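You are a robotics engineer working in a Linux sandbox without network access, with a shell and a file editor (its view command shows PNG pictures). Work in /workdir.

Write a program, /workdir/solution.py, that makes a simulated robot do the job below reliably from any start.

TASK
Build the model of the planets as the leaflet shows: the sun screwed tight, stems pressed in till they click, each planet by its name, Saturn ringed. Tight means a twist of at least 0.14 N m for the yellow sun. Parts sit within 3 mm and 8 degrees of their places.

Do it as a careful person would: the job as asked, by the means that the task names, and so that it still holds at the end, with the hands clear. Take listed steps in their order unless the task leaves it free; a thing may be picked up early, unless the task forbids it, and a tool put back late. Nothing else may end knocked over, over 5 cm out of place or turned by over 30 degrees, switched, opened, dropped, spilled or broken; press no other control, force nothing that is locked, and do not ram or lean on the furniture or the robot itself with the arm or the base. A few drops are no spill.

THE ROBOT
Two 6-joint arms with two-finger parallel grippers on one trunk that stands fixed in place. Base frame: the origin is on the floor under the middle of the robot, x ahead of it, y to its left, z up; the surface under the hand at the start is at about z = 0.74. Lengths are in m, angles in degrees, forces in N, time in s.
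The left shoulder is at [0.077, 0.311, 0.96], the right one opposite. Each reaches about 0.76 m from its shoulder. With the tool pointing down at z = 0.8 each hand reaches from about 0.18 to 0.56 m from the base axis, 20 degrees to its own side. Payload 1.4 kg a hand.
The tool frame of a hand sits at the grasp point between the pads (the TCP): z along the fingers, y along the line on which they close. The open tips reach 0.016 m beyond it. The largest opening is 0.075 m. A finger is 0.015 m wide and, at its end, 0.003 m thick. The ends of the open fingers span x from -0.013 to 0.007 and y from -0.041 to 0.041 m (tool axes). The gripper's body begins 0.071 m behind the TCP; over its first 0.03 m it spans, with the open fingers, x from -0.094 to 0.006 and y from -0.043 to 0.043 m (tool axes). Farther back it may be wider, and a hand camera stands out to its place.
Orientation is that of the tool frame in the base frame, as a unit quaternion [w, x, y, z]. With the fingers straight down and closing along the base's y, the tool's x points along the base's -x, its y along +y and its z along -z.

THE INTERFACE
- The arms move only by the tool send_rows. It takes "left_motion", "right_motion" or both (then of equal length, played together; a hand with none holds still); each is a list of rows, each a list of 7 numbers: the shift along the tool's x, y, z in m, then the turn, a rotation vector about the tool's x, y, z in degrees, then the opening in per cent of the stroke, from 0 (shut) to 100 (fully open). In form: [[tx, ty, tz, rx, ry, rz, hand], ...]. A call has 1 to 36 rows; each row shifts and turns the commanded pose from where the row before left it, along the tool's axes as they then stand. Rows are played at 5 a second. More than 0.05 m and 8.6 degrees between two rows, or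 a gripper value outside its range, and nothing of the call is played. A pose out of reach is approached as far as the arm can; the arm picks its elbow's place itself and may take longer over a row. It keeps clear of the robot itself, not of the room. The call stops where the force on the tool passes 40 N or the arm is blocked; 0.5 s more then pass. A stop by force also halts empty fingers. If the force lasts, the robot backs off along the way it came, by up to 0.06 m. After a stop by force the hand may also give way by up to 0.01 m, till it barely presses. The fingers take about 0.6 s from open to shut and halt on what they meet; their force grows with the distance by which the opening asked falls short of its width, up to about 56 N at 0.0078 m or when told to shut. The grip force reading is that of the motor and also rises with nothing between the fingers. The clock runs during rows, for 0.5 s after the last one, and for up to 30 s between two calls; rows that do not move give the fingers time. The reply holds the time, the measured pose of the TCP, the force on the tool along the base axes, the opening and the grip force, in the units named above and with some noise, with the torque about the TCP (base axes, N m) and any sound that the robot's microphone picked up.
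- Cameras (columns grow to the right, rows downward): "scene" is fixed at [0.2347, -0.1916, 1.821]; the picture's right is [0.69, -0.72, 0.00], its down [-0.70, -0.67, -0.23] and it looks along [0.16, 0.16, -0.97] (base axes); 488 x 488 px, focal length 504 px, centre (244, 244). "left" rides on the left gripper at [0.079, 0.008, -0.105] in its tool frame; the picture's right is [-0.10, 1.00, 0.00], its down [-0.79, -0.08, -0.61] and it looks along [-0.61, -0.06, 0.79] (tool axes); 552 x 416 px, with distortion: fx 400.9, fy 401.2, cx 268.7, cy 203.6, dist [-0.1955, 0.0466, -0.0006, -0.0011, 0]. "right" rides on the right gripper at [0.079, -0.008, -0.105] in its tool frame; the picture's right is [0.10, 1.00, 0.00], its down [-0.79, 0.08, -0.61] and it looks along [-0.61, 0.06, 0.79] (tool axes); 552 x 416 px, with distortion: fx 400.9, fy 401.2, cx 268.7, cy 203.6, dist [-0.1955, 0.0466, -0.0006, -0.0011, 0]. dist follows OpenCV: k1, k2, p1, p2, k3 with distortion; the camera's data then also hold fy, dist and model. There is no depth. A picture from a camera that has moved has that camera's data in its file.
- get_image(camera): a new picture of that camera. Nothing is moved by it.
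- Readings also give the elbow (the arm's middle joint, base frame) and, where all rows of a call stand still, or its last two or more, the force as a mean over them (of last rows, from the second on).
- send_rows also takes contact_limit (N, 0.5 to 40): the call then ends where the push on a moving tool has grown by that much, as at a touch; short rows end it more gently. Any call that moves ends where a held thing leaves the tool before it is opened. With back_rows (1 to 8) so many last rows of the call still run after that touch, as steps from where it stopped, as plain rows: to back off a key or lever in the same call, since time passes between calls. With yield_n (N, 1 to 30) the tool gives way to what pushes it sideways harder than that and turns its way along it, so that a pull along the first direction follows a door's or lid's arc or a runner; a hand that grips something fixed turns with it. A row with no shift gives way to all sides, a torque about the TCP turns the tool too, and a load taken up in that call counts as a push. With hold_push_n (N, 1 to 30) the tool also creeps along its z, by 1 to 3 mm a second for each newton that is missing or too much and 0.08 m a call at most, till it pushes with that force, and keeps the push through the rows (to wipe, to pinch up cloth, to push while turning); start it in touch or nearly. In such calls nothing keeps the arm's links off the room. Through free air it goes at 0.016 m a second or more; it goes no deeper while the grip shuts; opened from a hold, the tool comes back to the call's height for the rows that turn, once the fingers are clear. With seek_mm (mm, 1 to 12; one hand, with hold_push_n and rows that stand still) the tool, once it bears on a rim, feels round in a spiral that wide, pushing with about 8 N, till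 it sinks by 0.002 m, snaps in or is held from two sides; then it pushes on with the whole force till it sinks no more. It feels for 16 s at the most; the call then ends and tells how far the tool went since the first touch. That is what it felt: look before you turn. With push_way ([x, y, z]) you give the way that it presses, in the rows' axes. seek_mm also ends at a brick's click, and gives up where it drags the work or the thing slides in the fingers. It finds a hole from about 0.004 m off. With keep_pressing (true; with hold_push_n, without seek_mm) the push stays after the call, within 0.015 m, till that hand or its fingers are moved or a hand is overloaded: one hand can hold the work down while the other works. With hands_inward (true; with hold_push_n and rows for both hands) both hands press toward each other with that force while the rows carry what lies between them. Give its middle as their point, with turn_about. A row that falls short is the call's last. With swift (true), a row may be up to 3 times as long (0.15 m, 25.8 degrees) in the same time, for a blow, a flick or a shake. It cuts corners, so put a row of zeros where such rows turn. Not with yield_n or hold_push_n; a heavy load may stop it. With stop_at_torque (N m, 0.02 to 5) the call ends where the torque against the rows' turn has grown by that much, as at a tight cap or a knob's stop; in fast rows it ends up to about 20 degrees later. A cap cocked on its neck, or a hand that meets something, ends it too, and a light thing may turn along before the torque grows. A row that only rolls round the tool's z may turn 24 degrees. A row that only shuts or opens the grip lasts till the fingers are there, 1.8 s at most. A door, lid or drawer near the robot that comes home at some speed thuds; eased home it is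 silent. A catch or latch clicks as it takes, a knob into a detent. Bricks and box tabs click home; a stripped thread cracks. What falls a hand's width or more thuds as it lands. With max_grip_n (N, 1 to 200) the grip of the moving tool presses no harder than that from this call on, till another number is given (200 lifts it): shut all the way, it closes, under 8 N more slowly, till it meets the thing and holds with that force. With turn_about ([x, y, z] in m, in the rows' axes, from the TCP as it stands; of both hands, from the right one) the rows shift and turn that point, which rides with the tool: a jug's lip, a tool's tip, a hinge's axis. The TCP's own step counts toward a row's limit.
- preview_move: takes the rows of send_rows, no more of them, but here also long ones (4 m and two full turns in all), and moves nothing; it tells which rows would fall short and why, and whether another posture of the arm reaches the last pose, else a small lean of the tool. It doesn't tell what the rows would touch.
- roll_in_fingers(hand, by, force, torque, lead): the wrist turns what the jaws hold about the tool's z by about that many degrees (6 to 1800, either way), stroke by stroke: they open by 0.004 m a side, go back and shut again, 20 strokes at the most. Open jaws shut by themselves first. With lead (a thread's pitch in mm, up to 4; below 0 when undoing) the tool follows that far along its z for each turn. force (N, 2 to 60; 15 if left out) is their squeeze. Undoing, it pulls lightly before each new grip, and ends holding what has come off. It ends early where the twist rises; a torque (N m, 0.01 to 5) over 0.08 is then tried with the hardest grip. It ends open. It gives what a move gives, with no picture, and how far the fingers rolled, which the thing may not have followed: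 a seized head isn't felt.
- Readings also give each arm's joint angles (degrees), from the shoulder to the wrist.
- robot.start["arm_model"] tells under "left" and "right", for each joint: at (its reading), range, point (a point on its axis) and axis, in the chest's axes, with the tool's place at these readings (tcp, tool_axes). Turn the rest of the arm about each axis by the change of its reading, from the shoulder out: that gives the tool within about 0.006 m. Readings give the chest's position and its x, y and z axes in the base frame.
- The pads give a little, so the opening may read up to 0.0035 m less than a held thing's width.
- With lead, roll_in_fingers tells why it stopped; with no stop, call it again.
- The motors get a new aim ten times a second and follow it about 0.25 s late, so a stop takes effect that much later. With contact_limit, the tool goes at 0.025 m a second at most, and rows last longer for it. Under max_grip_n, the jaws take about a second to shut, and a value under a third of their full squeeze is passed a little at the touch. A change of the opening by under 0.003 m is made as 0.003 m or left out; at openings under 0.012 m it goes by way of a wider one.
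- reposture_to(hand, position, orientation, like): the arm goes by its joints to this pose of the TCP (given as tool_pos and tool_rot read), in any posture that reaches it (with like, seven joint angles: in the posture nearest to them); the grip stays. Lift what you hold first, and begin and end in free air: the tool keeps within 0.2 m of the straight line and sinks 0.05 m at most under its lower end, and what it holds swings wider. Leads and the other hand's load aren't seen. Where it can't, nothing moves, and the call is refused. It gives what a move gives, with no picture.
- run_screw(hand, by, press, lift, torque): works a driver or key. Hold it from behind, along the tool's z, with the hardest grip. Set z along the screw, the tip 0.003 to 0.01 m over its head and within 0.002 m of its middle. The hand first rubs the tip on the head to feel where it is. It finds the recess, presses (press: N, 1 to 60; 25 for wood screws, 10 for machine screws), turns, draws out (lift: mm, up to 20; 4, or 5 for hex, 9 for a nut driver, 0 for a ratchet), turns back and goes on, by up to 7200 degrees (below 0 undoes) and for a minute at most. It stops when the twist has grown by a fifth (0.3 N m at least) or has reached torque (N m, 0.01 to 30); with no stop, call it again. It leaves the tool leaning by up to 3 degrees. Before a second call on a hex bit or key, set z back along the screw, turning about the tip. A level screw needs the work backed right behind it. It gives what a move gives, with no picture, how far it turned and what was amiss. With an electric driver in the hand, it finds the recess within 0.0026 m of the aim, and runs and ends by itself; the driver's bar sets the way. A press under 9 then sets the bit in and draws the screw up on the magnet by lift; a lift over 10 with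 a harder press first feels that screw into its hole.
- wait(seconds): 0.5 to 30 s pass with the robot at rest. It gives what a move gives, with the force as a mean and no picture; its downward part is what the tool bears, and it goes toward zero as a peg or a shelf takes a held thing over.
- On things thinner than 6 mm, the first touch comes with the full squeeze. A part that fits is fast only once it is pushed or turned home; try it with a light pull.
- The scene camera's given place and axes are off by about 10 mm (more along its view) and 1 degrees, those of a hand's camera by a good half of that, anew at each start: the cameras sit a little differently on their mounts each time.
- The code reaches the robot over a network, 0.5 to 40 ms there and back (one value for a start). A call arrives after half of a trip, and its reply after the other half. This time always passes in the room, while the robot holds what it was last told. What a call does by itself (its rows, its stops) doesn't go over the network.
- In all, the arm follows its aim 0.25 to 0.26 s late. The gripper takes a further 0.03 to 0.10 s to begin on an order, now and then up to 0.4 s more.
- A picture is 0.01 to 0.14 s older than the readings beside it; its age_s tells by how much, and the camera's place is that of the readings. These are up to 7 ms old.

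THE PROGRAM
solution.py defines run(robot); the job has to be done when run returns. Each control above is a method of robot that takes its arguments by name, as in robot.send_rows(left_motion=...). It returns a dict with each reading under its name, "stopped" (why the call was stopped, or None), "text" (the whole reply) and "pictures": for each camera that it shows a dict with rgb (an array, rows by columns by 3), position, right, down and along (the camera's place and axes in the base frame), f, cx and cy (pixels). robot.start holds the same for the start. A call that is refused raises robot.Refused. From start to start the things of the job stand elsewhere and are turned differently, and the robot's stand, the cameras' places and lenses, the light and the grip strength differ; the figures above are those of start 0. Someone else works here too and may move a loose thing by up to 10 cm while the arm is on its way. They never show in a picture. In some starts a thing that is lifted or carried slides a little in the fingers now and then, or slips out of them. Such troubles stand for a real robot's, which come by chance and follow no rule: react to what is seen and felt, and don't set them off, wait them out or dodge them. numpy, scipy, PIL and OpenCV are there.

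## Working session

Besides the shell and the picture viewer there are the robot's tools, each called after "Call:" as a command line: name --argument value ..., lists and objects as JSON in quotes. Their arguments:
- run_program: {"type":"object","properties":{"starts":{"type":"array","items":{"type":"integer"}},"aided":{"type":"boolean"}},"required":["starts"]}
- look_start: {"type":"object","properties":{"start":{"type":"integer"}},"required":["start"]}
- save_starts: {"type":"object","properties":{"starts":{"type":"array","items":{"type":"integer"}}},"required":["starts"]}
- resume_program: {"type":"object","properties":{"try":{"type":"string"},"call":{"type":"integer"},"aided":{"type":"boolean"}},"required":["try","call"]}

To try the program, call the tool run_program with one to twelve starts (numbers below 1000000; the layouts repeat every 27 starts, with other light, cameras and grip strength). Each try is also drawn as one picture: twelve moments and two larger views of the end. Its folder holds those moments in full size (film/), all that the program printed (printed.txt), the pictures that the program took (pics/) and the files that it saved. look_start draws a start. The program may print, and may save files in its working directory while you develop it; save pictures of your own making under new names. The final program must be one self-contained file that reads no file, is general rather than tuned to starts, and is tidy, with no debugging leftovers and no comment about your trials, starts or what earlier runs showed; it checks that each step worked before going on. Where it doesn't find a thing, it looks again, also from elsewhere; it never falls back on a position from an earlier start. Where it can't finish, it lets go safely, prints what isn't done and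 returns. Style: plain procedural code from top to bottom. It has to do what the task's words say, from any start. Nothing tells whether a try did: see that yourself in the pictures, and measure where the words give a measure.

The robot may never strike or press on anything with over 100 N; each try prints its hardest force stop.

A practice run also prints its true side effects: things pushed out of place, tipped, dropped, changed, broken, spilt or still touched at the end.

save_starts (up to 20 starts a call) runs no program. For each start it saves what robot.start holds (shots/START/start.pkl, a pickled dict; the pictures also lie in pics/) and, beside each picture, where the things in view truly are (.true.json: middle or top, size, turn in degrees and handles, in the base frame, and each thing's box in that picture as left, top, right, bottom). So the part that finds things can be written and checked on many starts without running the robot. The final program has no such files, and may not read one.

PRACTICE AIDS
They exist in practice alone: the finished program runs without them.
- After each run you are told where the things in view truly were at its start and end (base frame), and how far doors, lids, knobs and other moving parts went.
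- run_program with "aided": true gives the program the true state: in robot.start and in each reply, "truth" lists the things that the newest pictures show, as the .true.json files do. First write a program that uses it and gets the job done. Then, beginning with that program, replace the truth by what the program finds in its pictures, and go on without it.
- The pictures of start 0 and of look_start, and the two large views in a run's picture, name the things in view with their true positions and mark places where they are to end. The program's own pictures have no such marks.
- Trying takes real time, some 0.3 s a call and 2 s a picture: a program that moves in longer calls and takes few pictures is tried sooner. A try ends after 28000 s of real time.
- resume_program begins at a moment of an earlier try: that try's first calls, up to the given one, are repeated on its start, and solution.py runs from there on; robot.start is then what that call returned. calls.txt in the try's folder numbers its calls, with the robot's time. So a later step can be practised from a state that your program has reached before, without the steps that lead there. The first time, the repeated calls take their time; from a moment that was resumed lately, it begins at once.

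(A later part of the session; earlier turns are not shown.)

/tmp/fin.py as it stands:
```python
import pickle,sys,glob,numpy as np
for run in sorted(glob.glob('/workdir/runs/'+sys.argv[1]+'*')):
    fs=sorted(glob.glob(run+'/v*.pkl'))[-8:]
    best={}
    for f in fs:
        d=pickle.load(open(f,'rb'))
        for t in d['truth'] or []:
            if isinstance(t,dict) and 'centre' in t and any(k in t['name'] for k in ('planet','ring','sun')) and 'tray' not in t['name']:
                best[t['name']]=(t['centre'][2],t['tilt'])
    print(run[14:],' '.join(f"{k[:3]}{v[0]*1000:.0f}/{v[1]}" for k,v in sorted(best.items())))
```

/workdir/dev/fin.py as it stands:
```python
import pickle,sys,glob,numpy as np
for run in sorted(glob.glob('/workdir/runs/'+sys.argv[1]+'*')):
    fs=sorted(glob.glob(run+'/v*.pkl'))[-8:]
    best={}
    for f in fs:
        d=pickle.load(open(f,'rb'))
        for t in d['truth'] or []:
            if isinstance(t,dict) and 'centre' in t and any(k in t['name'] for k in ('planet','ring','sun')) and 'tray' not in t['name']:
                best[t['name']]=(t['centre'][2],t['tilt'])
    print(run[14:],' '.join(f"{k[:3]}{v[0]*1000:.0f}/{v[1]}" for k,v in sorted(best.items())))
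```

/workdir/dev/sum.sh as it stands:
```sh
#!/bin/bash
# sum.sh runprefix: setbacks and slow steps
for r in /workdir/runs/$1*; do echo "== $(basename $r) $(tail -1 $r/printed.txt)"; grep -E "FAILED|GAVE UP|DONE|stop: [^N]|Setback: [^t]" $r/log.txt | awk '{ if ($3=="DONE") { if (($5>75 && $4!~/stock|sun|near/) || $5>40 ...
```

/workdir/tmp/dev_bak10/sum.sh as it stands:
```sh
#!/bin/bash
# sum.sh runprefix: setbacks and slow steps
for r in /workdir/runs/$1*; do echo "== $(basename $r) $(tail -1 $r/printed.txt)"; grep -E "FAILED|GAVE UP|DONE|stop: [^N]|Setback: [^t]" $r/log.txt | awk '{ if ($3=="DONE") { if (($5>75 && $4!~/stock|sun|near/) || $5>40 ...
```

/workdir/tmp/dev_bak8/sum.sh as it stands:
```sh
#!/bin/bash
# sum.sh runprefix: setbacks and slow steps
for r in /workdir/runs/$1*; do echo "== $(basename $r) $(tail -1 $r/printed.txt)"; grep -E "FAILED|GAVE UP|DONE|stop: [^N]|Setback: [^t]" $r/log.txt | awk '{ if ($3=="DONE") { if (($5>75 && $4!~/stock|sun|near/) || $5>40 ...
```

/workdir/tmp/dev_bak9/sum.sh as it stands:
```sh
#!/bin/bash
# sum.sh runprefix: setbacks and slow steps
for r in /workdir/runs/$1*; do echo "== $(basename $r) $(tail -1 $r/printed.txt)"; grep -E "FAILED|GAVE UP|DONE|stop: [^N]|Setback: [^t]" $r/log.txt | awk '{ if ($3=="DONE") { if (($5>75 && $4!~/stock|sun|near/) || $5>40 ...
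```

Call:
run_program --starts '[246,248,251,257,258,264]' --aided true

```text
start 246: the program ran to its end; ended at 1512 s after 1209 calls; force stops 0; side effects: none; picture: runs/059_start246/film.png
truly, at the start (base frame, m): planet board middle [0.515, 0.083, 0.77], turned -84.0 degrees; grey planet middle [0.513, -0.276, 0.754], turned -89.0 degrees; cream planet middle [0.447, -0.197, 0.757], turned -89.0 degrees; blue planet middle [0.581, -0.274, 0.757], turned -89.0 degrees; red planet middle [0.512, -0.196, 0.755], turned -89.0 degrees; orange planet middle [0.652, -0.193, 0.766], turned -89.0 degrees; planet ring middle [0.632, 0.41, 0.755], turned -90.0 degrees; beige planet middle [0.653, -0.273, 0.762], turned -89.0 degrees; teal planet middle [0.448, -0.277, 0.76], turned -89.0 degrees; purple planet middle [0.58, -0.194, 0.759], turned -89.0 degrees; short silver stem middle [0.391, 0.317, 0.749], turned 156.0 degrees; long gold stem middle [0.435, 0.4, 0.786], turned -90.0 degrees; short silver stem middle [0.48, 0.33, 0.771], turned -90.0 degrees; long gold stem middle [0.48, 0.4, 0.786], turned -90.0 degrees; short silver stem middle [0.525, 0.33, 0.771], turned -90.0 degrees; long gold stem middle [0.525, 0.4, 0.786], turned -90.0 degrees
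truly, at the end (base frame, m): planet board middle [0.36, 0.093, 0.77], turned -49.0 degrees; grey planet middle [0.278, 0.125, 0.8], turned -19.0 degrees; cream planet middle [0.357, 0.163, 0.833], turned -46.0 degrees; blue planet middle [0.312, 0.085, 0.803], turned -34.0 degrees; red planet middle [0.394, 0.122, 0.831], turned -79.0 degrees; orange planet middle [0.356, 0.036, 0.812], turned -51.0 degrees; planet ring middle [0.439, 0.07, 0.838], turned -162.0 degrees; beige planet middle [0.439, 0.07, 0.838], turned -47.0 degrees; teal planet middle [0.405, -0.021, 0.806], turned -52.0 degrees; purple planet middle [0.487, 0.015, 0.835], turned -93.0 degrees; short silver stem middle [0.405, -0.02, 0.775], turned 12.0 degrees; long gold stem middle [0.357, 0.164, 0.79], turned -128.0 degrees; short silver stem middle [0.313, 0.086, 0.775], turned -134.0 degrees; long gold stem middle [0.44, 0.07, 0.79], turned -133.0 degrees; short silver stem middle [0.356, 0.036, 0.775], turned -135.0 degrees; long gold stem middle [0.487, 0.015, 0.79], turned -135.0 degrees
The model is built.

start 248: the program ran to its end; ended at 1832 s after 1339 calls; force stops 0; side effects: none; picture: runs/059_start248/film.png
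truly, at the start (base frame, m): planet board middle [0.518, 0.134, 0.77], turned -116.0 degrees; grey planet middle [0.505, -0.2, 0.754], turned -90.0 degrees; cream planet middle [0.44, -0.12, 0.757], turned -90.0 degrees; blue planet middle [0.573, -0.2, 0.757], turned -90.0 degrees; red planet middle [0.505, -0.12, 0.755], turned -90.0 degrees; orange planet middle [0.645, -0.12, 0.766], turned -90.0 degrees; planet ring middle [0.632, 0.46, 0.755], turned -90.0 degrees; beige planet middle [0.645, -0.2, 0.762], turned -90.0 degrees; teal planet middle [0.44, -0.2, 0.76], turned -90.0 degrees; purple planet middle [0.573, -0.12, 0.759], turned -90.0 degrees; short silver stem middle [0.435, 0.346, 0.751], turned 94.0 degrees; long gold stem middle [0.435, 0.45, 0.786], turned -90.0 degrees; short silver stem middle [0.48, 0.38, 0.771], turned -90.0 degrees; long gold stem middle [0.48, 0.45, 0.786], turned -90.0 degrees; short silver stem middle [0.525, 0.38, 0.771], turned -90.0 degrees; long gold stem middle [0.525, 0.45, 0.786], turned -90.0 degrees
truly, at the end (base frame, m): planet board middle [0.357, 0.097, 0.77], turned -67.0 degrees; grey planet middle [0.289, 0.153, 0.8], turned -38.0 degrees; cream planet middle [0.377, 0.165, 0.833], turned -64.0 degrees; blue planet middle [0.31, 0.105, 0.803], turned -82.0 degrees; red planet middle [0.398, 0.114, 0.831], turned -62.0 degrees; orange planet middle [0.335, 0.044, 0.812], turned -54.0 degrees; planet ring middle [0.425, 0.05, 0.838], turned -172.0 degrees; beige planet middle [0.425, 0.05, 0.838], turned -55.0 degrees; teal planet middle [0.364, -0.025, 0.806], turned -61.0 degrees; purple planet middle [0.453, -0.017, 0.835], turned -105.0 degrees; short silver stem middle [0.365, -0.025, 0.775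], turned 120.0 degrees; long gold stem middle [0.377, 0.165, 0.79], turned -135.0 degrees; short silver stem middle [0.29, 0.153, 0.775], turned -166.0 degrees; long gold stem middle [0.398, 0.114, 0.79], turned -139.0 degrees; long gold stem middle [0.425, 0.05, 0.79], turned -141.0 degrees; long gold stem middle [0.453, -0.017, 0.79], turned -146.0 degrees
Setback: the short part was missed
Setback: the short part was missed
The model is built.

start 251: the program ran to its end; ended at 1640 s after 1297 calls; force stops 0; side effects: none; picture: runs/059_start251/film.png
truly, at the start (base frame, m): planet board middle [0.462, 0.083, 0.77], turned -21.0 degrees; grey planet middle [0.505, -0.25, 0.754], turned -90.0 degrees; cream planet middle [0.44, -0.17, 0.757], turned -90.0 degrees; blue planet middle [0.573, -0.25, 0.757], turned -90.0 degrees; red planet middle [0.505, -0.17, 0.755], turned -90.0 degrees; orange planet middle [0.645, -0.17, 0.766], turned -90.0 degrees; planet ring middle [0.632, 0.41, 0.755], turned -90.0 degrees; beige planet middle [0.645, -0.25, 0.762], turned -90.0 degrees; teal planet middle [0.44, -0.25, 0.76], turned -90.0 degrees; purple planet middle [0.573, -0.17, 0.759], turned -90.0 degrees; short silver stem middle [0.408, 0.268, 0.746], turned -65.0 degrees; long gold stem middle [0.435, 0.4, 0.786], turned -90.0 degrees; short silver stem middle [0.48, 0.33, 0.771], turned -90.0 degrees; long gold stem middle [0.48, 0.4, 0.786], turned -90.0 degrees; short silver stem middle [0.525, 0.33, 0.771], turned -90.0 degrees; long gold stem middle [0.525, 0.4, 0.786], turned -90.0 degrees
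truly, at the end (base frame, m): planet board middle [0.38, 0.011, 0.77], turned 3.0 degrees; grey planet middle [0.304, -0.033, 0.8], turned -54.0 degrees; cream planet middle [0.322, 0.053, 0.833], turned -51.0 degrees; blue planet middle [0.355, -0.03, 0.803], turned -91.0 degrees; red planet middle [0.377, 0.056, 0.831], turned -53.0 degrees; orange planet middle [0.422, -0.027, 0.812], turned -64.0 degrees; planet ring middle [0.447, 0.06, 0.838], turned -165.0 degrees; beige planet middle [0.447, 0.06, 0.838], turned -104.0 degrees; teal planet middle [0.496, -0.023, 0.806], turned -66.0 degrees; purple planet middle [0.519, 0.064, 0.835], turned -105.0 degrees; long gold stem middle [0.322, 0.054, 0.79], turned -150.0 degrees; short silver stem middle [0.304, -0.032, 0.775], turned -170.0 degrees; long gold stem middle [0.377, 0.056, 0.79], turned -142.0 degrees; short silver stem middle [0.356, -0.03, 0.775], turned -145.0 degrees; long gold stem middle [0.447, 0.06, 0.79], turned -134.0 degrees; short silver stem middle [0.422, -0.026, 0.775], turned -137.0 degrees
Setback: the fingers did not get down to the Mercury part
The model is built.

start 257: the program ran to its end; ended at 1933 s after 1526 calls; force stops 0; side effects: none; picture: runs/059_start257/film.png
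truly, at the start (base frame, m): planet board middle [0.481, 0.121, 0.77], turned -10.0 degrees; grey planet middle [0.49, -0.162, 0.754], turned -91.0 degrees; cream planet middle [0.426, -0.081, 0.757], turned -91.0 degrees; blue planet middle [0.558, -0.163, 0.757], turned -91.0 degrees; red planet middle [0.491, -0.082, 0.755], turned -91.0 degrees; orange planet middle [0.631, -0.083, 0.766], turned -91.0 degrees; planet ring middle [0.632, 0.51, 0.755], turned -90.0 degrees; beige planet middle [0.63, -0.163, 0.762], turned -91.0 degrees; teal planet middle [0.425, -0.161, 0.76], turned -91.0 degrees; purple planet middle [0.559, -0.083, 0.759], turned -91.0 degrees; short silver stem middle [0.417, 0.374, 0.746], turned -5.0 degrees; long gold stem middle [0.435, 0.5, 0.786], turned -90.0 degrees; short silver stem middle [0.48, 0.43, 0.771], turned -90.0 degrees; long gold stem middle [0.48, 0.5, 0.786], turned -90.0 degrees; short silver stem middle [0.525, 0.43, 0.771], turned -90.0 degrees; long gold stem middle [0.525, 0.5, 0.786], turned -90.0 degrees
truly, at the end (base frame, m): planet board middle [0.361, 0.043, 0.77], turned 38.0 degrees; grey planet middle [0.324, -0.037, 0.8], turned -62.0 degrees; red planet middle [0.333, 0.078, 0.831], turned -103.0 degrees; orange planet middle [0.417, 0.036, 0.812], turned -68.0 degrees; planet ring middle [0.389, 0.121, 0.838], turned -151.0 degrees; beige planet middle [0.389, 0.122, 0.838], turned -50.0 degrees; teal planet middle [0.476, 0.082, 0.806], turned -57.0 degrees; purple planet middle [0.446, 0.166, 0.835], turned -86.0 degrees; short silver stem middle [0.477, 0.082, 0.775], turned 99.0 degrees; long gold stem middle [0.29, 0.045, 0.79], turned -170.0 degrees; short silver stem middle [0.324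, -0.036, 0.775], turned -139.0 degrees; long gold stem middle [0.334, 0.079, 0.79], turned -158.0 degrees; short silver stem middle [0.365, -0.005, 0.775], turned -152.0 degrees; long gold stem middle [0.389, 0.121, 0.79], turned -144.0 degrees; short silver stem middle [0.417, 0.036, 0.775], turned -142.0 degrees; long gold stem middle [0.446, 0.166, 0.79], turned -132.0 degrees
Setback: the short part was missed
The model is built.

start 258: the program ran to its end; ended at 1701 s after 1331 calls; force stops 0; side effects: none; picture: runs/059_start258/film.png
truly, at the start (base frame, m): planet board middle [0.451, 0.116, 0.77], turned -165.0 degrees; grey planet middle [0.493, -0.17, 0.754], turned -94.0 degrees; cream planet middle [0.433, -0.086, 0.757], turned -94.0 degrees; blue planet middle [0.561, -0.174, 0.757], turned -94.0 degrees; red planet middle [0.498, -0.09, 0.755], turned -94.0 degrees; orange planet middle [0.638, -0.099, 0.766], turned -94.0 degrees; planet ring middle [0.632, 0.51, 0.755], turned -90.0 degrees; beige planet middle [0.633, -0.179, 0.762], turned -94.0 degrees; teal planet middle [0.428, -0.166, 0.76], turned -94.0 degrees; purple planet middle [0.566, -0.094, 0.759], turned -94.0 degrees; short silver stem middle [0.358, 0.415, 0.746], turned -155.0 degrees; long gold stem middle [0.435, 0.5, 0.786], turned -90.0 degrees; short silver stem middle [0.48, 0.43, 0.771], turned -90.0 degrees; long gold stem middle [0.48, 0.5, 0.786], turned -90.0 degrees; short silver stem middle [0.525, 0.43, 0.771], turned -90.0 degrees; long gold stem middle [0.525, 0.5, 0.786], turned -90.0 degrees
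truly, at the end (base frame, m): planet board middle [0.368, 0.106, 0.77], turned -152.0 degrees; grey planet middle [0.417, 0.178, 0.8], turned -87.0 degrees; cream planet middle [0.438, 0.092, 0.833], turned -57.0 degrees; blue planet middle [0.372, 0.154, 0.803], turned -42.0 degrees; red planet middle [0.39, 0.067, 0.831], turned -102.0 degrees; orange planet middle [0.314, 0.122, 0.812], turned 16.0 degrees; planet ring middle [0.327, 0.034, 0.838], turned -165.0 degrees; beige planet middle [0.328, 0.033, 0.838], turned -94.0 degrees; teal planet middle [0.248, 0.086, 0.806], turned -49.0 degrees; purple planet middle [0.264, -0.001, 0.835], turned -91.0 degrees; short silver stem middle [0.248, 0.087, 0.775], turned 110.0 degrees; long gold stem middle [0.438, 0.093, 0.79], turned -146.0 degrees; short silver stem middle [0.418, 0.178, 0.775], turned -122.0 degrees; long gold stem middle [0.39, 0.066, 0.79], turned -150.0 degrees; short silver stem middle [0.372, 0.154, 0.775], turned -130.0 degrees; long gold stem middle [0.328, 0.033, 0.79], turned -157.0 degrees
The model is built.

start 264: the program ran to its end; ended at 1643 s after 1285 calls; force stops 0; side effects: none; picture: runs/059_start264/film.png
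truly, at the start (base frame, m): planet board middle [0.458, 0.072, 0.77], turned 159.0 degrees; grey planet middle [0.496, -0.329, 0.754], turned -93.0 degrees; cream planet middle [0.436, -0.245, 0.757], turned -93.0 degrees; blue planet middle [0.564, -0.333, 0.757], turned -93.0 degrees; red planet middle [0.501, -0.249, 0.755], turned -93.0 degrees; orange planet middle [0.64, -0.257, 0.766], turned -93.0 degrees; planet ring middle [0.632, 0.36, 0.755], turned -90.0 degrees; beige planet middle [0.636, -0.337, 0.762], turned -93.0 degrees; teal planet middle [0.431, -0.325, 0.76], turned -93.0 degrees; purple planet middle [0.569, -0.253, 0.759], turned -93.0 degrees; short silver stem middle [0.361, 0.284, 0.746], turned 149.0 degrees; long gold stem middle [0.435, 0.35, 0.786], turned -90.0 degrees; short silver stem middle [0.48, 0.28, 0.771], turned -90.0 degrees; long gold stem middle [0.48, 0.35, 0.786], turned -90.0 degrees; short silver stem middle [0.525, 0.28, 0.771], turned -90.0 degrees; long gold stem middle [0.525, 0.35, 0.786], turned -90.0 degrees
truly, at the end (base frame, m): planet board middle [0.325, -0.018, 0.77], turned 95.0 degrees; grey planet middle [0.372, -0.092, 0.8], turned -54.0 degrees; cream planet middle [0.285, -0.077, 0.833], turned -56.0 degrees; blue planet middle [0.367, -0.04, 0.803], turned -48.0 degrees; red planet middle [0.28, -0.023, 0.831], turned -47.0 degrees; orange planet middle [0.361, 0.026, 0.812], turned -48.0 degrees; planet ring middle [0.272, 0.047, 0.838], turned -175.0 degrees; beige planet middle [0.273, 0.048, 0.838], turned -20.0 degrees; teal planet middle [0.354, 0.1, 0.806], turned -33.0 degrees; purple planet middle [0.266, 0.119, 0.835], turned -73.0 degrees; short silver stem middle [0.354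, 0.1, 0.775], turned 87.0 degrees; long gold stem middle [0.285, -0.077, 0.79], turned -156.0 degrees; short silver stem middle [0.372, -0.092, 0.775], turned -116.0 degrees; long gold stem middle [0.28, -0.022, 0.79], turned -151.0 degrees; short silver stem middle [0.367, -0.04, 0.775], turned -134.0 degrees; long gold stem middle [0.273, 0.047, 0.79], turned -145.0 degrees
The model is built.
```

```bash
cd /workdir; ls; ls runs | tail -5; python3 dev/fin.py 059; dev/sum.sh 059 | head -120
```

```text
__pycache__
dev
pics
runs
shots
solution.py
start0
tmp
059_start248
059_start251
059_start257
059_start258
059_start264
059_start246 bei838/0 blu803/0 cre833/0 gre800/0 ora812/0 pla770/0 pla838/0 pur835/0 red831/0 tea806/0
059_start248 bei838/0 blu803/0 cre833/0 gre800/0 ora812/0 pla770/0 pla838/0 pur835/0 red831/0 tea806/0
059_start251 bei838/0 blu803/0 cre833/0 gre800/0 ora812/0 pla770/0 pla838/0 pur835/0 red831/0 tea806/0
059_start257 bei838/0 blu803/0 cre833/0 gre800/0 ora812/0 pla770/0 pla838/0 pur835/0 red831/0 tea806/0
059_start258 bei838/0 blu803/0 cre833/0 gre800/0 ora812/0 pla770/0 pla838/0 pur835/0 red831/0 tea806/0
059_start264 bei838/0 blu803/0 cre833/0 gre800/0 ora812/0 pla770/0 pla838/0 pur835/0 red831/0 tea806/0
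== 059_start246 The model is built.
[1073 set_stem_Uranus 166
== 059_start248 The model is built.
[1020 c738] FAILED the short part was missed take<take<lay_out<take_lying<stand_up
[1083 c772] FAILED the short part was missed take<take<lay_out<take_lying<stand_up
[1390 set_stem_Uranus 426
== 059_start251 The model is built.
[1146 set_stem_Uranus 191
[1407 c1084] FAILED the fingers did not get down to the Mercury part take<take<fetch<set_planet<traced
[1458 set_planet_Mercury 77
== 059_start257 The model is built.
[1233 c935] FAILED the short part was missed take<take<lay_out<take_lying<stand_up
[1426 set_stem_Uranus 245
[1659 set_planet_Neptune 102
[1789 set_planet_Mercury 81
== 059_start258 The model is built.
[920 set_stem_Mercury 100
[1188 set_stem_Uranus 178
== 059_start264 The model is built.
[676 screw_sun 403
[1178 set_stem_Uranus 162
```

```bash
cd /workdir/dev; cat build.sh; wc -l m*.py
```

```text
#!/bin/bash
# build.sh [experiment.py]: dev build with harness, or the final one without arguments
cd /workdir/dev
if [ -n "$1" ]; then cat m[1-9]*.py harness.py "$1" > ../solution.py; else cat m[1-9]*.py > ../solution.py; fi
python3 -m py_compile ../solution.py && wc -l ../solution.py
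   402 m1_base.py
   411 m2_board.py
   323 m3_parts.py
   296 m4_table.py
   458 m5_grip.py
   117 m6_drag.py
   178 m6_lying.py
   197 m7_build.py
   162 m8_begin.py
    12 mont.py
  2556 total
```

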